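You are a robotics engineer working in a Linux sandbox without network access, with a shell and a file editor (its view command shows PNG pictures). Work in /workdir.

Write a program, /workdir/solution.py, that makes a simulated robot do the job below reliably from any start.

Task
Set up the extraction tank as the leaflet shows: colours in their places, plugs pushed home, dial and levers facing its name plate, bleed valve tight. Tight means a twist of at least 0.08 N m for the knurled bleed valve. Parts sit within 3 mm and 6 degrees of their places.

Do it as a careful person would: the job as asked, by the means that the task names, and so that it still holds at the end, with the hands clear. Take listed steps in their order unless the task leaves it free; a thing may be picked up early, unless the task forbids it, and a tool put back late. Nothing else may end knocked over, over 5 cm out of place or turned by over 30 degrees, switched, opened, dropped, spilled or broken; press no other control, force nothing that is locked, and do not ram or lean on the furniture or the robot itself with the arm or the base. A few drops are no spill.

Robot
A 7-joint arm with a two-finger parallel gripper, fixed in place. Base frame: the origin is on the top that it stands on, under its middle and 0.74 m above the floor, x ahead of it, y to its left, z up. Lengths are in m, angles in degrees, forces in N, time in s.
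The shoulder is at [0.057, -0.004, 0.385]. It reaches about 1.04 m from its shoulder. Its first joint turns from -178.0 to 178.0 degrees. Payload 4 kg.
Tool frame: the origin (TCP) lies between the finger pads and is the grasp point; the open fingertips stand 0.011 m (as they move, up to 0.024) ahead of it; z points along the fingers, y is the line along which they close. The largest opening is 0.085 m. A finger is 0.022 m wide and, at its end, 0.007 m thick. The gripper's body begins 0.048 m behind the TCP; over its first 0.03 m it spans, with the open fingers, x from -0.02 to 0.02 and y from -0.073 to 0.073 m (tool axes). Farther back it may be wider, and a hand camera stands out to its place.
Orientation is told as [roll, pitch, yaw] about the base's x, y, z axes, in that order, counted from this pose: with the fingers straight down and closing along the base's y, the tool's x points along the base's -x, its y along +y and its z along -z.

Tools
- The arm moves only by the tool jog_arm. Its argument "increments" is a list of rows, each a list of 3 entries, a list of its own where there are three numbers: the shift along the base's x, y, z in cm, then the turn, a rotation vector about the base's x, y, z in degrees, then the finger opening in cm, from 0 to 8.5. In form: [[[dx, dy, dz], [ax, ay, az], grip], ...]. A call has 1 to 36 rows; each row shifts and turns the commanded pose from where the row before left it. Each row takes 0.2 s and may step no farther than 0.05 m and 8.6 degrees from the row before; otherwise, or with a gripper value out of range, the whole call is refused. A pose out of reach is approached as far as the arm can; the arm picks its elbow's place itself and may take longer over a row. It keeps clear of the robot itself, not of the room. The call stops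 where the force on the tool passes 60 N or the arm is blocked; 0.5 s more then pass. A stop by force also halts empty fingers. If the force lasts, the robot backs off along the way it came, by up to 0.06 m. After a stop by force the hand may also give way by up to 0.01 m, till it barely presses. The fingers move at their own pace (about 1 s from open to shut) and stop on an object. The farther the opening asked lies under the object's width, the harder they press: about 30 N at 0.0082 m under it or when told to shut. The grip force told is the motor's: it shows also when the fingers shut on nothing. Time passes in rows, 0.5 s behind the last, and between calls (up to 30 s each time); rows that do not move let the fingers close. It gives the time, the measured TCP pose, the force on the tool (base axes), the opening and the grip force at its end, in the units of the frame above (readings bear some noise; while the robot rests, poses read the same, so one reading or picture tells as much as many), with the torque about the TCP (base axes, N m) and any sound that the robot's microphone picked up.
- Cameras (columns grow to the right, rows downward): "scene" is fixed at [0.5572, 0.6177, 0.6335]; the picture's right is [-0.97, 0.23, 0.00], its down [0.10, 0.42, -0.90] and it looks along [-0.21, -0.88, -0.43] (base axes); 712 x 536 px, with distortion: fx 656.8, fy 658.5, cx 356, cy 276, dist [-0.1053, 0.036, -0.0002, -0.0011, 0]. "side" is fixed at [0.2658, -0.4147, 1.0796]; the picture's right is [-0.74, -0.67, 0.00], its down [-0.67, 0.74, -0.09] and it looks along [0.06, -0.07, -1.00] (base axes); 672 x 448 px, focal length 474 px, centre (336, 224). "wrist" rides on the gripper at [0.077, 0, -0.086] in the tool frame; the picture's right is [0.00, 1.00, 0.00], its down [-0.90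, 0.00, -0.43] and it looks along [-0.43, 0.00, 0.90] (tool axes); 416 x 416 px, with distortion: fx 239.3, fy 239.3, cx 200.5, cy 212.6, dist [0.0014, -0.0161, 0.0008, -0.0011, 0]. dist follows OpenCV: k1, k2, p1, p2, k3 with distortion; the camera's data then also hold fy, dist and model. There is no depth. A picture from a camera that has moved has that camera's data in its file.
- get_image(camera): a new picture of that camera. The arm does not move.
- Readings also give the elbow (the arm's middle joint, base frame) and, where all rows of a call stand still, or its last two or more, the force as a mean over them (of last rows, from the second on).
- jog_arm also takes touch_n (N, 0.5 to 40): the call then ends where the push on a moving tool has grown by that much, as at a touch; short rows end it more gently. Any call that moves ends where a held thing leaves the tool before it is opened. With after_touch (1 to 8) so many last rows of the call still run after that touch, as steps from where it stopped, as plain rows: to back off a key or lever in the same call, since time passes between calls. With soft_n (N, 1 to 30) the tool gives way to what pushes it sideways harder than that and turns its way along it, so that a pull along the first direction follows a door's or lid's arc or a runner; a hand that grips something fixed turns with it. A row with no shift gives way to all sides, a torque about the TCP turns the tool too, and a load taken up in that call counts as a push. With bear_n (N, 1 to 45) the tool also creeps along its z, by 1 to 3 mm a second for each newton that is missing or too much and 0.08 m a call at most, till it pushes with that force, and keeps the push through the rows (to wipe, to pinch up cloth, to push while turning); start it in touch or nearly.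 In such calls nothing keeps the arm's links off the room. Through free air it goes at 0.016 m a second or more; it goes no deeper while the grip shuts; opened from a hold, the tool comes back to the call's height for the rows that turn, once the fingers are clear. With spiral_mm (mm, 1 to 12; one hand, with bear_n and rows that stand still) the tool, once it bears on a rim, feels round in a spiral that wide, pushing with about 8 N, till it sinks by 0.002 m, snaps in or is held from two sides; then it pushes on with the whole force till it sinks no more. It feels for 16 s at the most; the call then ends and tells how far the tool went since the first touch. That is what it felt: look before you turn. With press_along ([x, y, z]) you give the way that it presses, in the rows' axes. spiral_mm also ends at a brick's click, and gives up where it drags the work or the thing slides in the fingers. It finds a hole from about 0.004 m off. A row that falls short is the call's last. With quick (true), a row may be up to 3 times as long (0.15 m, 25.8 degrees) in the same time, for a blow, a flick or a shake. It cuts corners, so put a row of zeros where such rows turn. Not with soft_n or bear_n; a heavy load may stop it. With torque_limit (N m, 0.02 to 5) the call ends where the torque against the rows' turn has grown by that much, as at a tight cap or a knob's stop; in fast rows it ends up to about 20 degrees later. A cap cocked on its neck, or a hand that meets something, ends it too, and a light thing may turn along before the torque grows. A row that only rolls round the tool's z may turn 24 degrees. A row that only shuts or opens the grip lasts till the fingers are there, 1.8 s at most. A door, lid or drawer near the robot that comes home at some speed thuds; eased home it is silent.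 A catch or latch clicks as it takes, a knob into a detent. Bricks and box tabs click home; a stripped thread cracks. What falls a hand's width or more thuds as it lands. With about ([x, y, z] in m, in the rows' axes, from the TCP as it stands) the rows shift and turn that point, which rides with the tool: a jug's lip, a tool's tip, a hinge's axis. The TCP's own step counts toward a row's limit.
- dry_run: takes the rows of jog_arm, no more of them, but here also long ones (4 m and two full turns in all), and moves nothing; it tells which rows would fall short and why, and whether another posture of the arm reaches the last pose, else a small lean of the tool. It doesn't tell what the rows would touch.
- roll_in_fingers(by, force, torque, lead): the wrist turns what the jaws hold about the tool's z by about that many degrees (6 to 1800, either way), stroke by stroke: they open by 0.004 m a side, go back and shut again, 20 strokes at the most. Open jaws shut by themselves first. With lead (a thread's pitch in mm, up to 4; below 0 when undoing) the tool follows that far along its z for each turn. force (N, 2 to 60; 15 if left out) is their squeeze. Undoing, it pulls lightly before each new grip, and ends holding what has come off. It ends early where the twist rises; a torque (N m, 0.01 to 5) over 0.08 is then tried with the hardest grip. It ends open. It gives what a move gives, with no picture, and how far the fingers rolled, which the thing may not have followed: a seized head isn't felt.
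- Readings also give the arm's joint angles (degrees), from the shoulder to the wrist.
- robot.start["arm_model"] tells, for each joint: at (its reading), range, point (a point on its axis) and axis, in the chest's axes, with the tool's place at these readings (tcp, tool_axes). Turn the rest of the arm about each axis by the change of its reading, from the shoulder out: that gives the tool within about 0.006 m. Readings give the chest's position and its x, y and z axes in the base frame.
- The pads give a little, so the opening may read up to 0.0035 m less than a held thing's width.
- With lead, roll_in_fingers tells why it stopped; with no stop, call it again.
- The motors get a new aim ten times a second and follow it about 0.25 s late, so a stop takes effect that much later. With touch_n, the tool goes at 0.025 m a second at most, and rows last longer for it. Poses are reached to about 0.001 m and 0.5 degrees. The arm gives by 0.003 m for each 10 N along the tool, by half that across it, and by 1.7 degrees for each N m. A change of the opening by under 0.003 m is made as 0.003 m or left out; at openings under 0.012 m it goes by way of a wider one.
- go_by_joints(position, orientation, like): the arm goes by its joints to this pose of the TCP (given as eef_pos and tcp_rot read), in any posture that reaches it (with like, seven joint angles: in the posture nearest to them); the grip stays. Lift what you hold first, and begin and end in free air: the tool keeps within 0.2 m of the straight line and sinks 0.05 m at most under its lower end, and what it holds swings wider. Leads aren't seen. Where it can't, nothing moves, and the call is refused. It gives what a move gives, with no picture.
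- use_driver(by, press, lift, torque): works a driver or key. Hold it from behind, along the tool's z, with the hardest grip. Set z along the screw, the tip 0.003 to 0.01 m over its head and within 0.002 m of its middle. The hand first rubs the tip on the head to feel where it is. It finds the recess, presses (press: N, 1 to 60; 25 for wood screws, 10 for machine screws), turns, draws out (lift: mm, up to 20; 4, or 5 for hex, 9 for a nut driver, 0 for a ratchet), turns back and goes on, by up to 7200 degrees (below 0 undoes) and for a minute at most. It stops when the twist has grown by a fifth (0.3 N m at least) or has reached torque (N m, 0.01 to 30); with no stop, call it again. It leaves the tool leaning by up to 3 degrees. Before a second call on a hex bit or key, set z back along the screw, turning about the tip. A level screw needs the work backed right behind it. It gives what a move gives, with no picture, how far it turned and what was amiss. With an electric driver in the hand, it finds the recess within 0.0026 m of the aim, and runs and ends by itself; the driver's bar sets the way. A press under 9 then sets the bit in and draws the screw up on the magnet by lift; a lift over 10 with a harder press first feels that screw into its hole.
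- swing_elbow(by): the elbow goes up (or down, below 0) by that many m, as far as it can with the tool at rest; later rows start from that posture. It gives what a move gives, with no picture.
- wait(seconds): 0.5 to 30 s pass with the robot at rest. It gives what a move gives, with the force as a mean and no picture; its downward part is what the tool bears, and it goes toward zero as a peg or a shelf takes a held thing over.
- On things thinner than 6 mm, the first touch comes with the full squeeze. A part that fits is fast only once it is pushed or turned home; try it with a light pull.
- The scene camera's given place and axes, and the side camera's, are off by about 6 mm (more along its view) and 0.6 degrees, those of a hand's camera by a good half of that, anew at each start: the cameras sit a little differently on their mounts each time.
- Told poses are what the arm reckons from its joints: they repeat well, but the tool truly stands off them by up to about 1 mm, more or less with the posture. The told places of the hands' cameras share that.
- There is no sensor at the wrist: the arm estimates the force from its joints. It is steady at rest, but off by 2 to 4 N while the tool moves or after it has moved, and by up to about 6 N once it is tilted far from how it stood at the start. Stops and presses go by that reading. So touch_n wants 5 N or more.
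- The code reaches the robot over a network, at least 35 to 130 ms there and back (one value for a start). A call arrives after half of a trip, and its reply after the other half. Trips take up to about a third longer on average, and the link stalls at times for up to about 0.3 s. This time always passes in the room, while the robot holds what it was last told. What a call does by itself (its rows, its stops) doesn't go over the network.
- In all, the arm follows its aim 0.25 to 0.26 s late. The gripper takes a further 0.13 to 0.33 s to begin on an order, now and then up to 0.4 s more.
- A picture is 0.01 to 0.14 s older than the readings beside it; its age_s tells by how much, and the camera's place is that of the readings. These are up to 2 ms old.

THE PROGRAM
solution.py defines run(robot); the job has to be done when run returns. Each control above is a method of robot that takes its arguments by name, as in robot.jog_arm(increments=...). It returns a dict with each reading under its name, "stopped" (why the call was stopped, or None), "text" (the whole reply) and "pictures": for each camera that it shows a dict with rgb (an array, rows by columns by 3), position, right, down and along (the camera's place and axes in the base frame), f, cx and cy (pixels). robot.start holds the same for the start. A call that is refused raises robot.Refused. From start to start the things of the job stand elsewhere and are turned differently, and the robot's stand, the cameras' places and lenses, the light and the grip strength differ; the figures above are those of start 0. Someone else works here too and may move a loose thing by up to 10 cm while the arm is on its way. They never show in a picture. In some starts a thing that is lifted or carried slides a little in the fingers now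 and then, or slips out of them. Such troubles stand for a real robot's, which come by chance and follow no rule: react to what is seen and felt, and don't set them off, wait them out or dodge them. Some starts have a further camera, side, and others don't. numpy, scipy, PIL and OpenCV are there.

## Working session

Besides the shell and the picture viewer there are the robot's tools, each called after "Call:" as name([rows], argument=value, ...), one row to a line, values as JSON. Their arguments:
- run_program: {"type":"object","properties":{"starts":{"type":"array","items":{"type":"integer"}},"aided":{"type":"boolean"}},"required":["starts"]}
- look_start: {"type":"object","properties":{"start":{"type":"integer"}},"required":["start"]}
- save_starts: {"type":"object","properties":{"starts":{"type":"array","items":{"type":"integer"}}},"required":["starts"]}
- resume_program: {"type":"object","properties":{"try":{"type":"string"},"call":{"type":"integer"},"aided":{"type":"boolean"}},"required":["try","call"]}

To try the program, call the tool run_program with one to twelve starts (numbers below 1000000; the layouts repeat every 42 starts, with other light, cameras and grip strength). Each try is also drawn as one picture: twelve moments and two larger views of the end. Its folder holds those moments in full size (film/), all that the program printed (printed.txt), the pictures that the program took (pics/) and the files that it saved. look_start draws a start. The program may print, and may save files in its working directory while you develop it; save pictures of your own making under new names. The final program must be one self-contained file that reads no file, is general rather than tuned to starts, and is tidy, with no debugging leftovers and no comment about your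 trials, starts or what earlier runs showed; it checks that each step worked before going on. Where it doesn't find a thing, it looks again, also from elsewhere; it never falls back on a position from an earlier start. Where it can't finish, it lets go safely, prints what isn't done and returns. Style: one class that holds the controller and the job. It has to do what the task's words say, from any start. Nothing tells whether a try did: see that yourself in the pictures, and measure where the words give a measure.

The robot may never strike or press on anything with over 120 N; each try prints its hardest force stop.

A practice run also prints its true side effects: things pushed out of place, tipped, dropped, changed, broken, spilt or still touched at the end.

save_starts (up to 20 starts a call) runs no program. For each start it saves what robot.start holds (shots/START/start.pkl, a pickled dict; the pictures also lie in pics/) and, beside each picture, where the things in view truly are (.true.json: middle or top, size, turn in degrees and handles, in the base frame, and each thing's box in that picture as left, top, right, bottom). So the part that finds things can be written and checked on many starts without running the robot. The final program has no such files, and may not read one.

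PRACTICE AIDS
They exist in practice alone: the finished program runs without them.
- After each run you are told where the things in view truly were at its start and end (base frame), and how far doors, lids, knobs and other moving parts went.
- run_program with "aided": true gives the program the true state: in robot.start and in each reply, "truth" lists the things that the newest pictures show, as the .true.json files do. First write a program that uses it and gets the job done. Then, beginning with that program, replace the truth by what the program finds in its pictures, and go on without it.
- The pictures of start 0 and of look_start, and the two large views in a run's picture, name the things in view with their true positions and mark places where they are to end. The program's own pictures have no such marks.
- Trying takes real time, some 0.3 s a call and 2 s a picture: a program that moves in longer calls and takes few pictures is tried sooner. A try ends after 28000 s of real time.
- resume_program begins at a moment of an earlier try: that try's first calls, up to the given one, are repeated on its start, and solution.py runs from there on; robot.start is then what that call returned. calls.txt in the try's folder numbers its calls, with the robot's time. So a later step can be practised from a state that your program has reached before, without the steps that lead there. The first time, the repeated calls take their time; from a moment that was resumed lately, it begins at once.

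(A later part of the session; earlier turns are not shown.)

```bash
cd /workdir && wc -l src/*.py && ls runs | tail -15 && cat dev/mk.sh && cat dev/r.sh
```

```text
   106 src/a_geom.py
   187 src/a_shape.py
    54 src/b_cam.py
   160 src/b_fit.py
   248 src/b_search.py
   148 src/c_kin.py
   137 src/c_parts.py
   231 src/c_plan.py
   171 src/d_motion.py
   299 src/e_see.py
   426 src/f_job.py
  2167 total
029_start71
029_start72
029_start73
030_start42
030_start47
030_start71
030_start74
030_start75
030_start76
030_start77
030_start79
030_start80
030_start81
030_start82
030_start83
#!/bin/bash
cd /workdir; cat src/*.py dev/spy.py $@ > solution.py; python -c "import ast;ast.parse(open('solution.py').read())" && python -m pyflakes solution.py 2>/dev/null | grep -v "imported\|redefinition"; true
#!/bin/bash
python dev/rep.py $1 | sed -E 's/ s[0-9]@[0-9]+:( >(gr|bo)(\$[0-9]+)?\(-?[0-9]\))* P>li@[0-9]+\([0-9 ]*\)$//; s/REFUSED_go_by_@[0-9]+ //g; s/ calls.*set up.//; s/_start/_/' | grep -v "^ *$" | grep -vE "^  [a-z0-9]+@[0-9]+:( >[a-z0-9:]*\(-?[0-9]\))*$" | awk '/^  rra/{m=0;a=0;t="";for(i=2;i<=NF;i+=2){split($i,p,"/"); if(p[1]+0>m)m=p[1]+0; y=p[2]+0; if(y<0)y=-y; if(y>a)a=y; if($i~/t[3-9]/||y>2)t=t" "$(i-1)":"$i}; print "  max "m"mm "a"deg"t; next}{print}' | cut -c1-${2:-300}
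```

```bash
cd /workdir && cat src/f_job.py
```

```text
    # ------------------------------------------------------------ choosing moves

    def ground_for(self, thing):
        """Bare places on the table, in easy reach, where a thing may lie as it does; a raised lever is laid down."""
        axis, body = thing.T[:3, 2], thing.body
        rest = from_rotvec(swing(axis, axis * [1, 1, 0] if body.small else EZ)) @ thing.T[:3, :3]
        if body is STOPCOCK and -0.96 < rest[2, 1] < -0.2:
            rest = axes(rest[:, 2], np.cross(unit(rest[:, 1] * [1, 1, 0]) + 0.33 * EZ, rest[:, 2]))
        if thing is self.held and body.small:
            rests = turn(EY, np.arange(-45, 46, 5)) @ DOWN @ thing.in_hand[:3, :3]
            rest = rests[np.abs(rests[:, 2, 2]).argmin()]
        points = (body.points[::max(1, len(body.points) // 80)] - body.middle) @ rest.T
        steps = np.arange(-0.7, 0.71, 0.02)
        places = field(steps, steps, 0.5 * MM + (-points[:, 2].min() if body.small else body.middle[2]))
        places = places[(np.abs(np.linalg.norm(places, axis=1) - 0.53) < 0.15) & (bare_round(self.top, places) > 0.04)]
        poses = frame(turn(EZ, np.arange(0, 360, 20)), places[:, None]).reshape(-1, 4, 4)
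        spare = bare_round(self.top, carry(poses, points)).min(1)
        poses, spare = poses[spare > 0.01], spare[spare > 0.01]
        spare = np.minimum(spare, clearance(placed(np.c_[points, 0 * points[:, 0]], poses), self.besides(thing), False))
        costs = 30 * np.linalg.norm(poses[:, :3, 3] - middle_of(thing), axis=1) + 500 * np.maximum(0.03 - spare, 0)
        best = spread_out(np.c_[poses[:, :2, 3], 0.1 * poses[:, :2, 0]], -costs - 999 * (spare < 0.01), 0.03, 80)
        poses, costs = poses[best] @ frame(rest, -rest @ body.middle), costs[best]
        for k, T in enumerate(poses):
            length = T[:3, 2 if body.small else 0]
            picks = frame(axes(-EZ - length * body.small, np.array([length, -length])), spot(T, body.middle) + 0.01 * EZ)
            room = clearance(placed(hand_balls(0.05), picks), self.besides(thing), False)
            costs[k] += min(min(2 * self.strain(pick) + 1000 * max(0.02 - r, 0), 30) for pick, r in zip(picks, room))
        return make_site(None, poses, costs=costs - costs.min(initial=999))

    def berths_for(self, thing):
        """The board's free holes in which a small thing can stand, away from where it is."""
        board, depth = self.things["board"], (thing.body.berth_depth - 4) * MM
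        taken = [other.T[:3, 3] for other in self.loose() if stands(other)]
        holes = [h for radius in thing.body.berths for h in holes_for(board, radius * MM)
                 if all(np.linalg.norm((place - spot(board.T, h[:3, 3]))[:2]) > 0.008 for place in taken)]
        return make_site(board, shifted(all_round(holes, 20), 4 * MM * EZ), depth, depth - 1.5 * MM) if holes else None

    def neighbours(self, thing):
        """The loose small things close by a thing, the nearest first."""
        return sorted((t for t in self.loose() if t is not thing and apart(t, thing) < 0.03), key=lambda t: apart(t, thing))

    def choose(self, thing, site, fresh):
        """The next move: a thing to its site, to a hole of the board or to a better place, or a neighbour out of its way."""
        upright = thing.body.small and stands(thing) and not self.held
        berths = self.berths_for(thing) if thing.body.small and not (upright and site) else None
        ground = self.ground_for(thing) if self.held or fresh and not upright else None
        easy, hard = ((site, 30), (berths, 42), (ground, 45)), ((site, 60), (berths, 80), (ground, 80), (site, 90))

        def first(options, others):
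            moves = (place and best_move(self.arm, thing, place, others, worst, self.strain) for place, worst in options)
            return next(filter(None, moves), None)

        others = self.besides(thing)
        move = first(easy, others)
        if move or self.held or not site:
            return move or first(hard, others)
        near = [t for t in self.neighbours(thing) if t.name not in self.set_aside]
        for options in (easy, hard):
            move = options is hard and first(hard, others)
            if move:
                return move
            for group in [[t] for t in near] + [near] * (len(near) > 1):
                if first(options, [other for other in others if not any(other is t for t in group)]):
                    move = next(filter(None, (self.choose(t, None, True) for t in group)), None)
                    if move:
                        return move
        return None

    def way_down(self):
        """The move that lays the held thing on the table, or else stands it in the board."""
        thing = self.held
        return best_move(self.arm, thing, self.ground_for(thing), self.besides(thing), 90, self.strain) or self.choose(
            thing, None, False)

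    # ------------------------------------------------------------ taking and placing

    def come_over(self, T, up=EZ):
        """Takes the open hand to a little above a pose; tells whether it got there."""
        aboves = shifted(T, np.array([0.05, 0.065, 0.08, 0.1, 0.12])[:, None] * up)
        clear = hand_room(aboves, WIDE, self.obstacles()) > 0.012
        if clear.any() and self.travel(aboves[clear][0]):
            return True
        self.dead_ends.append(T)
        return False

    def shove(self, thing):
        """Pushes a thing that no grip reaches to where one may; tells whether there was a way."""
        if thing.body.small:
            shove = not stands(thing) and best_rake(self.arm, thing, self.besides(thing), self.strain, self.top)
        else:
            shove = best_shove(self.arm, thing, self.besides(thing), self.strain)
        if shove and self.come_over(shove[1]) and self.touch_up(thing, [self.shoot()]):
            opening, start, stroke = shove
            self.set_opening(opening)
            self.line(shifted(start, 0.015 * EZ))
            self.line(start, 2.5 * MM, touch_n=10)
            if gap(self.tool, start)[0] < 3 * MM:
                self.line(shifted(self.tool, stroke), 4 * MM, touch_n=20)
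                self.line(shifted(self.aim, -0.1 * stroke))
            else:
                self.dead_ends.append(start)
            self.line(shifted(self.aim, 0.05 * EZ))
            self.set_opening(WIDE)
            self.hunt(thing.name)
        return bool(shove)

    def grasp(self, move):
        """Shuts the fingers on a thing, and tells whether they have it."""
        thing, hold = move.thing, move.hold
        up = thing.T[:3, 2] if stands(thing) else EZ
        planned = thing.T @ move.grip
        if not self.come_over(planned, up):
            return False
        view = self.shoot()
        there = self.confirm(thing, self.close_views + [view]) and merit(thing, [view], self.besides(thing)) > 0.45
        pick = thing.T @ move.grip
        if not there or np.any(np.greater(gap(planned, pick), (4 * MM if thing.body.small else 6 * MM, 9))):
            return False
        if hold.flat:
            pick = frame(axes(pick[:3, 2], np.cross(pick[:3, 1] * [1, 1, 0], pick[:3, 2])), pick[:3, 3] - 3 * MM * EZ)
        pick = above_table(pick, hold.width)
        self.set_opening(hold.width + 2 * GAP)
        self.line(shifted(pick, 0.015 * up))
        self.line(shifted(pick, -4 * MM * hold.flat * EZ), 2 * MM, touch_n=8 if hold.flat else 10)
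        arrived = gap(self.tool, pick)[0] < 3.5 * MM
        if arrived:
            self.set_opening(hold.width - 0.009)
        if not (arrived and -4 * MM < self.width - hold.width < 2 * MM):
            self.dead_ends.append(pick)
            self.let_go(hold.width, up)
            return False
        self.held, thing.hold = thing, hold
        thing.in_hand = inverse(self.tool) @ thing.T
        thing.in_hand[1] = inverse(move.grip)[1]
        thing.in_hand[:3, :3] = Rotation.from_matrix(thing.in_hand[:3, :3]).as_matrix()
        self.memorise_load()
        return True

    def lift(self):
        """Draws the held thing off its place."""
        up = self.held.T[:3, 2] if stands(self.held) else EZ
        self.line(shifted(self.aim, 0.012 * up), 3 * MM)
        self.line(shifted(self.aim, 0.023 * up))

    def let_go(self, width, up=EZ):
        """Opens the fingers and draws them off."""
        if self.held:
            self.held.in_hand, self.held = None, None
        self.set_opening(max(width, self.width) + 2 * GAP - MM)
        self.line(shifted(self.aim, 0.01 * up), 5 * MM)
        self.line(shifted(self.aim, 0.04 * up))
        self.set_opening(WIDE)

    def tool_for(self, move):
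        """The tool's pose that has the held thing at its goal."""
        return goals_of(move.site)[move.goal] @ inverse(self.held.in_hand)

    def base_in_place(self, move):
        """Carries the load high over the assembly to where its base shows, and tells whether that is still there."""
        self.line(self.aloft(self.aim))
        above = self.aloft(self.tool_for(move))
        if not self.held.body.small:
            above = min((shifted(above, aside * above[:3, 1] + 0.02 * EZ) for aside in (-0.09, 0.09)), key=self.strain)
        return self.travel(above) and self.touch_up(move.site.base, [self.shoot()])

    def put(self, move, wary=False):
        """Takes the held thing to its goal and lets go of it there; tells whether it got there.

        If wary, it turns back where the goal's base doesn't show in its place.
        """
        site = move.site
        if self.is_fitted(site.base) and not self.base_in_place(move) and wary:
            return False
        if not self.travel(shifted(self.tool_for(move), (site.depth + 0.02) * EZ)):
            self.dead_ends.append(self.tool_for(move))
            return False
        view = self.check_load()
        if site.base and self.held.merit < LOST:
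            return False
        if site.base and self.held.body.small and not self.touch_up(site.base, [view]) and wary:
            return False
        if self.lower(move):
            self.let_go(move.hold.width)
            return True
        self.rise_over(self.tool_for(move), site.depth + 0.02)
        self.check_load()
        return False

    def rise_over(self, T, height):
        """Goes straight up, if the tool is less than so high above a pose."""
        rise = T[2, 3] + height - self.aim[2, 3]
        if rise > 3 * MM:
            self.line(shifted(self.aim, rise * EZ), 6 * MM)

    def touch_down(self, T, depth):
        """Comes down to a pose in a hole so deep, making up for the arm's lag; the result is the height of the touch."""
        self.touches += 1
        self.rise_over(T, depth + 0.02)
        self.line(shifted(T, (depth + 0.016) * EZ), 0.01)
        T = shifted(T, (T - self.tool)[:3, 3] * [1, 1, 0])
        self.line(shifted(T, (depth + 0.014) * EZ))
        self.line(shifted(T, -2 * MM * EZ), 2 * MM, touch_n=8)
        return self.tool[2, 3] - T[2, 3]

    def push_home(self):
        """Pushes the held plug down in stages, keeping the hand on its line; tells whether it snapped in."""
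        start = self.tool
        for _ in range(7):
            if self.held.fast or self.force > 33 or gap(start, self.tool)[0] > 0.012:
                break
            self.line(shifted(self.aim, (start - self.tool)[:3, 3] * [1, 1, 0] - 5 * MM * EZ), 2 * MM)
        self.line(self.tool, 6 * MM)
        return self.held.fast

    def find_hole(self, T, site):
        """Touches down at and round a pose till the held thing sinks in, and a plug goes home; tells whether it did."""
        heights, rim, grip, pushed = [], site.depth, self.held.in_hand, False
        for offset in PECKS:
            if len(heights) in (1, 7) or pushed:
                self.rise_over(T, site.depth + 0.02)
                self.check_load()
                if gap(grip, self.held.in_hand)[0] > 1.5 * MM or self.held.merit < LOST:
                    return False
            heights.append(self.touch_down(shifted(T, offset), site.depth))
            inside, deepest = max([rim] + heights * self.held.body.small) - site.sinks, np.argmin(heights)
            if heights[deepest] < min(inside, heights[-1]):
                heights[deepest] = self.touch_down(shifted(T, PECKS[deepest]), site.depth)
            pushed = self.held.fast or heights[deepest] < inside
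            if pushed:
                if not site.push or self.push_home():
                    return True
                rim = heights[deepest]
                heights = [min(height, rim) for height in heights]
        return False

    def lower(self, move):
        """Lowers the held thing into its place by feel, and makes it fast there; tells whether that worked."""
        site, T = move.site, self.tool_for(move)
        if site.base is None:
            if self.touch_down(T, 0) > 3 * MM:
                self.line(shifted(T, -2 * MM * EZ), 2 * MM, touch_n=8)
        elif not self.find_hole(T, site):
            return False
        if site.screwed:
            self.screw_in()
        return True

    def screw_in(self):
        """Turns the held thing down its thread till it is tight."""
        thing = self.held
        thing.in_hand, self.held = None, None
        for _ in range(5):
            self.aim = None
            reply = self.note(self.robot.roll_in_fingers(by=1800, force=15, torque=0.12, lead=1))
            thing.fast = bool(reply["stopped"]) or reply["fingers rolled"] < 200
            if thing.fast:
                break

    def carry_out(self, move):
        """Makes a move, trying again while the thing is in the hand; the move that was made is the result, if any.

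        A thing that keeps missing its hole, or has moved in the fingers, is laid down to be gripped anew.
        """
        thing, self.touches = move.thing, 0
        if not self.grasp(move):
            return None
        self.lift()
        for misses in range(6):
            if self.put(move, wary=not misses):
                return move
            if move.site.base is not None:
                self.locate(move.site.base.name)
            again = move.site.base and misses < 3 and self.touches < 1.5 * len(PECKS) and thing.merit >= LOST
            move = again and self.choose(thing, move.site, False) or self.way_down()
            if move is None:
                break
        raise Stuck(f"can't put the {thing.name} down")

    def drag(self, thing, change):
        """Grips a thing that is in its place and moves it a little without lifting it; tells whether there was a grip."""
        move = best_move(self.arm, thing, make_site(None, thing.T), self.besides(thing), 90, self.strain)
        if move and self.grasp(move):
            old = thing.T
            self.line(change @ self.aim, 4 * MM)
            self.let_go(move.hold.width)
            self.follow(thing, old)
        return bool(move)

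    def draw_nearer(self, site):
        """Slides the assembly by its lid till the hand can stand straight over a site; tells whether that was wanted."""
        tank, over = self.things["tank"], frame(DOWN, goals_of(site)[0, :3, 3] + 0.075 * EZ)
        far, bearing, _ = field(np.arange(0.01, 0.14, 0.005), np.arange(-60, 61, 10), 0).T
        shifts = far[:, None] * (turn(EZ, heading(self.arm.shoulder - over[:3, 3]) + bearing) @ EX)
        others = [other for other in self.obstacles() if not self.is_fitted(other)]
        room = clearance(placed(body_balls(TANK), shifted(tank.T, shifts)), others, False)
        costs = far + 10 * np.maximum(0.01 - room, 0) + 9 * ~in_reach(self.arm, shifted(over, shifts))
        return not in_reach(self.arm, over) and self.drag(self.locate("lid"), frame(p=shifts[costs.argmin()]))

    # ------------------------------------------------------------ the steps

    def sits_at(self, thing, site):
        """Whether the close views show a thing at a site, about as well as anywhere else."""
        goals, others = goals_of(site), self.besides(thing)
        goal = goals[np.argmax(goals[:, :3, 0] @ thing.T[:3, 0])]
        trial = make_thing(thing.body, goal)
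        fit(trial, self.close_views, others, [0.1, 0.1, 0.1, 0.1, 0.1, 3], (2, 2))
        score = merit(trial, self.close_views, others)
        if score > max(thing.merit - 0.12, 0.55):
            thing.T, thing.merit = trial.T, score
        turned = max(between(goal[:3, k], thing.T[:3, k]) for k in ([2] if thing.body.round else [0, 2]))
        return thing.merit > 0.55 and np.linalg.norm(spot(goal, thing.body.middle) - middle_of(thing)) < 3 * MM and turned < 5

    def is_home(self, name, site):
        """Looks for a thing, and tells whether it is at its site, and fast there if it has to be."""
        for _ in range(3):
            thing = self.things.get(name)
            seen = thing and self.look_closely(thing)
            if thing and np.linalg.norm(middle_of(thing) - spot(goals_of(site)[0], thing.body.middle)) < 0.03:
                self.touch_up(site.base, self.close_views)
                if self.sits_at(thing, site) or thing.fast:
                    return thing.fast or not (site.push or site.screwed)
            if seen:
                return False
            self.hunt(name)
        raise Stuck(f"can't make out the {name}")

    def advance(self, thing, site):
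        """Does the next thing that brings a part nearer to its site; tells whether there was anything to do."""
        move = self.choose(thing, site, not self.laid) or self.laid and self.choose(thing, site, True)
        if site.screwed and not (move and move.site is site) and self.draw_nearer(site):
            return True
        if not move:
            return any(map(self.shove, [thing, *self.neighbours(thing)]))
        if move.thing is thing:
            move = self.carry_out(move)
            self.laid = move.site.base is None if move else self.laid
        else:
            name = move.thing.name
            move = self.choose(self.locate(name), None, True)
            if not move or self.carry_out(move):
                self.set_aside.append(name)
                self.locate(name)
        return True

    def install(self, name, site):
        """Brings a thing to its site, and sees that it is there and faces the right way."""
        self.laid, self.set_aside, turns = False, [], 0
        for _ in range(14):
            try:
                if not self.is_home(name, site):
                    if self.advance(self.things[name], site):
                        continue
                    break
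                thing, turns = self.things[name], turns + 1
                askew = wrap(heading(goals_of(site)[0, :3, 0]) - heading(thing.T[:3, 0]))
                about = frame(turn(EZ, askew), thing.T[:3, 3]) @ frame(p=-thing.T[:3, 3])
                if thing.body.round or not site.push or abs(askew) < 3.5 or turns > 2 or not self.drag(thing, about):
                    return
            except Slipped:
                thing = self.held
                self.let_go(thing.hold.width)
                thing.T = shifted(thing.T, -middle_of(thing)[2] * EZ)
                self.hunt(thing.name)
        raise Stuck(f"the {name} isn't in its place")

    def sites(self):
        """The steps of the leaflet: each part with its site."""
        def at(*place):
            return frame(p=np.array(place) * MM)

        tank, rack, lid = (self.things[name] for name in ("tank", "rack", "lid"))
        return {
            "rack": make_site(tank, all_round(at(0, 0, 10), 180), 0.062, 0.049),
            **{f"{c} tube": make_site(rack, all_round(at(x, 0, 4)), 0.026, 0.013) for c, x in zip(COLOURS, ROW)},
            "lid": make_site(tank, at(0, 0, 65), 0.008, 0.004),
            "gauge": make_site(lid, at(-66, 33, 19.7), 0.0105, 0.004, push=True),
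            "valve": make_site(lid, all_round(at(66, 33, 20)), 0.01, 0.0035, screwed=True),
            **{f"stopcock {k + 1}": make_site(lid, at(x, 0, 21), 0.0085, 0.0013, push=True) for k, x in enumerate(ROW)},
            **{f"{c} cartridge": make_site(lid, all_round(at(x, 0, 47.5)), 0.009, 0.0026, push=True) for c, x in zip(COLOURS, ROW)}}

    def assemble(self):
        """Fits the parts in the leaflet's order."""
        tank = self.things["tank"]
        for name, site in self.sites().items():
            self.install(name, site)
            thing = self.things[name]
            self.assembly.append(thing)
            if thing.body.small:
                thing.T = goals_of(site)[0]
            else:
                yaw = heading(thing.T[:3, 0]) + 180 * (thing.T[:3, 0] @ tank.T[:3, 0] < 0)
                thing.T = frame(turn(EZ, yaw), [*thing.T[:2, 3], goals_of(site)[0, 2, 3]])

    def look_over(self):
        """Pictures the finished work, and sees that the parts on the lid are still there."""
        lid = self.locate("lid")
        views = self.close_views + self.look_at(middle_of(lid), 0.22, (35, 45), side=EZ - lid.T[:3, 1])
        for thing in self.assembly:
            if thing.fast and merit(thing, views, self.besides(thing)) < 0.3:
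                raise Stuck(f"the {thing.name} doesn't show in its place")

    def withdraw(self):
        """Sets down what is still held, and takes the hand up and clear."""
        with suppress(Slipped):
            move = self.held and self.way_down()
            if self.held and not (move and self.put(move)):
                self.line(shifted(self.aim, -self.aim[2, 3] * EZ), 5 * MM, touch_n=8)
        if self.held:
            self.let_go(self.width)
        self.line(pulled_in(self.arm, shifted(self.aim, 0.08 * EZ)))

    def work(self):
        """Does the job, or prints what is left of it."""
        try:
            self.survey()
            self.assemble()
            self.look_over()
            print("The extraction tank is set up.")
        except (Stuck, self.robot.Refused) as trouble:
            left = [name for name in ("rack", "lid", *SMALL_THINGS) if not self.is_fitted(self.things.get(name))]
            print(f"Not done: {trouble}. Not fitted: {', '.join(left) or 'nothing'}.")
        self.withdraw()


def run(robot):
    TankJob(robot).work()
```

```bash
cd /workdir && cat src/e_see.py
```

```text
    # ------------------------------------------------------------ looking

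    def shoot(self):
        """Takes a picture with the hand camera; the load is blanked out."""
        picture = self.robot.get_image(camera="wrist")["pictures"]["wrist"]
        told = told_camera(picture)
        self.camera_offsets.append(told[:3, 3] - spot(self.tool, CAMERA[:3, 3]))
        self.tool = shifted(told, -np.median(self.camera_offsets, 0)) @ inverse(CAMERA)
        if self.held:
            self.held.T = self.tool @ self.held.in_hand
        view = make_view(picture, self.tool, self.mount, self.width)
        view.maps = colour_maps(view, self.cast)
        return without(view, [self.held]) if self.held else view

    def outlooks(self, tilts):
        """Turns of the camera to choose from, and the line along which each is to see its target.

        The target is seen past a load, and a large load is kept level.
        """
        if self.held:
            yaw, aside, _ = field(np.arange(0, 360, 30), [-0.62, 0.62], 0).T
            R = self.tool[:3, :3] @ self.mount[:3, :3]
            down = swing(R[:, 2], -EZ) * self.held.body.small
            R = turn(EZ, yaw) @ from_rotvec(unit(down) * max(np.linalg.norm(down) - 25, 0)) @ R
            return R, unit(R[:, :, 2] + aside[:, None] / (1 + self.held.body.small) * R[:, :, 0] - 0.25 * R[:, :, 1])
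        tilt, bearing, spin = field(tilts, np.arange(0, 360, 30), np.arange(0, 360, 30)).T
        R = (turn(EZ, bearing) @ turn(EY, 180 - tilt) @ turn(EZ, spin))[(tilt > 0) | (bearing == 0)]
        return R @ turn(EX, -8), R[:, :, 2]

    def look_at(self, point, distance, tilts=(0, 15, 30), unlike=(), side=None, yaw=None, thing=None):
        """Pictures a point or thing, if possible from a side, at a yaw or unlike other views: a list of one or none."""
        R, sight = self.outlooks(tilts)
        tools = frame(R, point - (distance + 0.08 * bool(self.held)) * sight) @ inverse(self.mount)
        cost = 0.25 * np.linalg.norm(rotvec(tools[:, :3, :3] @ self.tool[:3, :3].T), axis=1)
        cost += 100 * np.linalg.norm(tools[:, :3, 3] - self.tool[:3, 3], axis=1)
        cost += 1.5 * np.maximum(between(tools[:, :3, 2], -EZ) - 35, 0)
        for view in unlike:
            cost += 3 * np.maximum(38 - between(sight, point - view.T[:3, 3]), 0)
        if side is not None:
            cost += between(-sight, side)
        if yaw is not None:
            cost += np.abs(wrap(lean_and_yaw(tools[:, :3, :3])[1] - yaw))
        if thing is not None and thing.body.small:
            eyes, which = np.unique((point - distance * sight).round(4), axis=0, return_inverse=True)
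            cost += 120 * np.array([hidden_share(thing, self.besides(thing), eye) for eye in eyes])[which.ravel()]
        tries = 0
        for k in np.argsort(cost + 1000 * ~in_reach(self.arm, tools))[:200]:
            if self.load_room(tools[k:k + 1])[0] >= FREE and self.good_postures(tools[k])[1].min(initial=999) < 60:
                if self.travel(tools[k]):
                    return [self.shoot()]
                tries += 1
                if tries == 4:
                    break
        return []

    def search(self, name, views, centre, radius, least=0.72, fallen=False):
        """Searches the views for a thing round a centre, and tells whether it is plain to see."""
        thing, body = self.things.get(name), BODIES[name]
        others = [other for other in self.besides(thing) if not (self.is_fitted(thing) and self.is_fitted(other))]
        found = []
        for breadth in (5, 16) if views else ():
            found += candidates(tumbled(body) if fallen else body, views, others, centre, radius, self.top, self.chance, breadth)[:1]
            if not found or not 0.4 < found[0].merit < 1:
                break
        best = max(found, key=lambda t: t.merit, default=None)
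        if best is None or best.merit < least:
            return False
        thing = self.things.setdefault(name, make_thing(body, best.T, name))
        old, thing.T, thing.merit = thing.T, best.T, best.merit
        if thing.body.round:
            thing.T = frame(from_rotvec(swing(old[:3, 2], best.T[:3, 2])) @ old[:3, :3], best.T[:3, 3])
        if thing.body.twofold and thing.T[:3, 0] @ old[:3, 0] < 0:
            thing.T = thing.T @ frame(turn(EZ, 180))
        self.follow(thing, old)
        return True

    def is_fitted(self, thing):
        return any(member is thing for member in self.assembly)

    def follow(self, thing, old):
        """Moves the rest of the assembly along with a member that has a new pose."""
        if self.is_fitted(thing):
            change = thing.T @ inverse(old)
            for member in self.assembly:
                member.T = member.T if member is thing else change @ member.T

    def survey(self):
        """Finds all the things of the job, and how the camera sits on the hand."""
        ahead = table_heading(self.robot.start["pictures"]["scene"])
        self.line(shifted(self.aim, max(0.34 - self.aim[2, 3], 0) * EZ), 0.04)
        self.things["unseen"] = make_thing(UNSEEN, frame())
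        targets = [turn(EZ, ahead + aside) @ EX * reach for reach, aside in
                   ((0.58, 0), (0.78, -8), (0.42, 22), (0.62, -28), (0.75, 18), (0.4, -20), (0.6, 40))]
        views = []

        def find_from_above(names):
            while True:
                if len(views) >= 3:
                    self.cast = colour_cast(views)
                    for view in views:
                        view.T, view.maps = view.tool @ self.mount, colour_maps(view, self.cast)
                    self.top = table_top(views)
                    unseen = self.things.pop("unseen", None)
                    names = [n for n in names if not self.search(
                        n, views, turn(EZ, ahead) @ EX * 0.55, 0.6, 0.8 if targets else 0.6)]
                    if unseen and "leaflet" not in self.things:
                        self.things["unseen"] = unseen
                    if not names:
                        return
                if not targets:
                    raise Stuck(f"can't find the {names[0]}")
                point = targets.pop(0)
                views.extend(self.look_at(point, 0.49, (0, 15, 25), side=EZ - unit(point) * (np.linalg.norm(point) - 0.5)))

        find_from_above(["leaflet", "board"])
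        along = heading(self.things["board"].T[:3, 0])
        along += 90 * round(wrap(heading(self.things["leaflet"].T[:3, 0]) - along) / 90)
        self.things["wall"] = make_thing(WALL, frame(turn(EZ, along)), "wall")
        near = self.calibrate_on_board(views)
        find_from_above(["leaflet", "tank", "lid", "rack"])
        self.find_small_things(near)
        self.find_name_plate()

    def calibrate_on_board(self, far_views):
        """Pictures the board from all round with the hand turned; the views are the result."""
        board, views = self.things["board"], []
        centre, ahead = middle_of(board), heading(board.T[:3, 3])
        for yaw, bearing, distance in ((20, 0, 0.33), (80, 90, 0.25), (140, 135, 0.3), (-160, 180, 0.25),
                                       (-100, 270, 0.3), (-40, 315, 0.25)):
            out = turn(EZ, ahead + bearing) @ EX
            views += self.look_at(centre + 0.04 * out, distance, (10, 20, 30), side=EZ + 0.4 * out, yaw=ahead + yaw)
        own_view = SimpleNamespace(**vars(views[0]))
        own_view.image, own_view.free = np.median([v.image for v in views + far_views], 0), np.ones_like(own_view.free)
        fingers, steps = make_thing(FINGERS, own_view.tool), np.arange(-10, 10, 0.6) * MM
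        seen = slide_onto_edges(fingers, own_view, field(steps, steps, 1.5 * steps[::2]) @ own_view.T[:3, :3].T)
        first, trials = inverse(seen.T) @ own_view.T, []
        while len(trials) < 6 or len(trials) < 60 and max(trial[0] for trial in trials) < 0.5:
            off = self.chance.normal(size=3) * [MM, MM, 0] * min(3 + len(trials) / 2, 10)
            trial = make_thing(BOARD, board.T @ frame(turn(EZ, 180 * len(trials)), off))
            mount = calibrate(views + far_views, trial, first, own_view, fingers)
            trials.append((support(trial, views, []), trial.T, mount))
        _, board.T, self.mount = max(trials, key=lambda trial: trial[0])
        for view in views:
            view.T = view.tool @ self.mount
        return views

    def find_small_things(self, views):
        """Searches the board and the table round it, with more views as long as something is missing."""
        centre = self.things["board"].T[:3, 3]
        for bearings in ((), (0, 120, 240), (60, 180, 300)):
            for bearing in bearings:
                views = views + self.look_at(centre + turn(EZ, bearing) @ EX * 0.15, 0.27)
            for name in SMALL_THINGS:
                if name not in self.things:
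                    self.search(name, views, centre, 0.3)
            if all(name in self.things for name in SMALL_THINGS):
                return

    def find_name_plate(self):
        """Turns the tank's frame so that its name plate is on the -y side."""
        tank, contrast = self.locate("tank"), 0
        for side in (1, -1) * 3:
            views = self.look_at(middle_of(tank), 0.25, (30, 40), side=EZ + side * tank.T[:3, 1])
            if views and self.confirm(tank, views):
                contrast += plate_side(tank, views)
            else:
                self.locate("tank")
            if abs(contrast) > 0.4:
                tank.T = tank.T @ frame(turn(EZ, 180 * (contrast < 0)))
                self.assembly.append(tank)
                return
        raise Stuck("can't see the name plate")

    def confirm(self, thing, views):
        """Fits a thing to close views, and tells whether they show it about where it was."""
        others, old = self.besides(thing), thing.T
        slack = thing.body.slack * (0.6 if thing.body.small else 0.4)
        if self.is_fitted(thing):
            slack[2:5] = 0.001
        fit(thing, views, others, slack)
        thing.merit = hop(thing, views, others, slack, self.chance, 5)
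        loose = thing.body.small and not thing.fast
        if thing.merit < (0.6 if thing.body.small else 0.7):
            thing.T = old
            return loose and self.search(thing.name, views, middle_of(thing) * [1, 1, 0], 0.06, 0.75)
        self.follow(thing, old)
        if loose and thing.merit < 1.0:
            self.search(thing.name, views, middle_of(thing) * [1, 1, 0], 0.06, thing.merit + 0.03)
        lowest = carry(thing.T, thing.body.points)[:, 2].min()
        if thing.body.small and abs(lowest) < 2.5 * MM:
            thing.T = shifted(thing.T, -lowest * EZ)
        return True

    def check_round(self, centre, radius, views, but):
        """Sees that the things round a place are still where they were."""
        for other in self.besides(but):
            if other.name not in BODIES or self.is_fitted(other) and (other.body is not TANK or self.is_fitted(but)):
                continue
            if other.body.small and np.linalg.norm(middle_of(other) - centre) < radius:
                if not self.confirm(other, views):
                    self.search(other.name, views, centre * [1, 1, 0], 0.15, 0.8)
            elif not other.body.small and distance_to(other.body, spot(inverse(other.T), centre)) < radius / 2:
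                if not self.touch_up(other, views):
                    self.search(other.name, views, middle_of(other) * [1, 1, 0], 0.13, 0.9)

    def hunt(self, name):
        """Searches for a thing that isn't where it was: round that place, then all over the table."""
        thing = self.things.get(name)
        if self.is_fitted(thing):
            thing = self.things["lid" if self.is_fitted(self.things["lid"]) else "tank"]
            name = thing.name
        last = middle_of(thing or self.things["board"]) * [1, 1, 0]
        level = thing.T[2, 3] if self.is_fitted(thing) else 0
        steps = np.arange(-0.9, 0.91, 0.2)
        places = field(steps, steps, 0)
        places = places[(inset(self.top, places) > 0) & (np.abs(np.linalg.norm(places, axis=1) - 0.55) < 0.35)
                        & (carry(inverse(self.things["leaflet"].T), places)[:, 2] > 0)]
        for centre in [last, *places[np.argsort(np.linalg.norm(places - last, axis=1))]]:
            views = []
            for _ in range(3 if centre is last else 2):
                views += self.look_at(centre + level * EZ, 0.3, unlike=views, yaw=lean_and_yaw(self.tool[:3, :3])[1] + 60)
            found = self.search(name, views, centre + level * EZ, 0.22)
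            if name in ("lid", "rack") and not self.is_fitted(thing):
                found |= self.search(name, views, centre, 0.15, thing.merit + 0.05 if found else 0.72, fallen=True)
            if found:
                self.check_round(centre, 0.13, views, self.things[name])
                if self.look_closely(self.things[name]):
                    return
        raise Stuck(f"can't find the {name}")

    def look_closely(self, thing):
        """Finds a thing's pose, and that of its loose neighbours, from two close views; tells whether it is there."""
        distance = 0.17 if thing.body.small else 0.23
        low = thing.body is GAUGE and thing.T[2, 2] > 0.5
        front = (2 - 1.3 * low) * EZ - thing.T[:3, 1] if thing.body is GAUGE else None
        views = self.look_at(middle_of(thing), distance, (35, 45, 55) if low else (15, 25), side=front, thing=thing)
        views += self.look_at(middle_of(thing), distance, (15, 25, 35), unlike=views, thing=thing)
        self.close_views = views
        if not (views and self.confirm(thing, views)):
            return False
        self.check_round(middle_of(thing), 0.08, views, thing)
        return True

    def locate(self, name):
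        """The thing of that name, with its pose from close views, wherever it has got to."""
        for _ in range(3):
            if name in self.things and self.look_closely(self.things[name]):
                return self.things[name]
            self.hunt(name)
        raise Stuck(f"can't make out the {name}")

    def loose(self):
        return [t for t in self.things.values() if t.body.small and not self.is_fitted(t) and t is not self.held]

    def view_of_load(self, view):
        """The same picture with the load showing; the fingers hide nothing of a small one."""
        free = np.ones_like(view.free) if self.held.body.small else hand_mask(view.lens, self.mount, self.width)
        return SimpleNamespace(**{**vars(view), "free": free})

    def memorise_load(self):
        """Pictures the thing that has just been gripped, and notes where its edges are."""
        view, thing = self.view_of_load(self.shoot()), self.held
        fit(thing, [view], self.besides(thing), SNUG, (2, 2), axes(thing.T[:3, 2], self.tool[:3, 1]))
        thing.in_hand, thing.hung = inverse(self.tool) @ thing.T, -self.tool[2, :3]
        thing.imprint = imprint(thing, view, self.besides(thing))

    def check_load(self):
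        """Pictures the held thing and finds whether it has slid in the fingers; the view past it is the result."""
        past, thing = self.shoot(), self.held
        view, basis = self.view_of_load(past), axes(middle_of(thing) - past.T[:3, 3], self.tool[:3, 1])
        downs = unit(np.array([thing.hung, -self.tool[2, :3]]) * [1, 0, 1])

        def attempt(shift, twist, slack, reaches):
            ghost = make_thing(thing.imprint, self.tool @ frame(turn(EY, twist), shift) @ thing.in_hand)
            fit(ghost, [view], [], slack, reaches, basis)
            change = inverse(self.tool) @ ghost.T @ inverse(thing.in_hand)
            aside = np.linalg.norm(np.cross(downs, change[:3, 3]), axis=1).min()
            doubt = 10 * np.linalg.norm(change[:3, 3]) + 40 * aside + 0.007 * abs(rotvec(change[:3, :3])[1])
            return support(ghost, [view], [], 4) - doubt, ghost.T

        loose = [0.4, 1, 0.2 if thing.body.small else 1, 3, 1, 1]
        thing.merit, _ = attempt(np.zeros(3), 0, SNUG, (2, 2))
        trials = [attempt(far * MM * down, twist, loose, (4, 3, 2, 2, 1.5)) for down in downs[:1 + (between(*downs) > 15)]
                  for far in (-6, -3, 0, 3, 6, 9, 12, 16) for twist in (0, -7, 7, -15, 15, -24, 24)]
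        score, T = max(trials, key=lambda trial: trial[0])
        if score > max(1.3 * thing.merit, 0.42):
            thing.T, thing.in_hand, thing.merit = T, inverse(self.tool) @ T, score
        thing.hung = downs[1]
        return without(past, [thing])

    def touch_up(self, thing, views):
        """Corrects a standing thing's place by the little that its visible edges tell; tells whether it is there."""
        old, others = thing.T, self.besides(thing)
        fit(thing, views, others, [0.5, 0.5, 0.001, 0.001, 0.001, 0.2], (3, 2, 2))
        there = support(thing, views, others) > 0.27
        thing.T = thing.T if there else old
        self.follow(thing, old)
        return there
```

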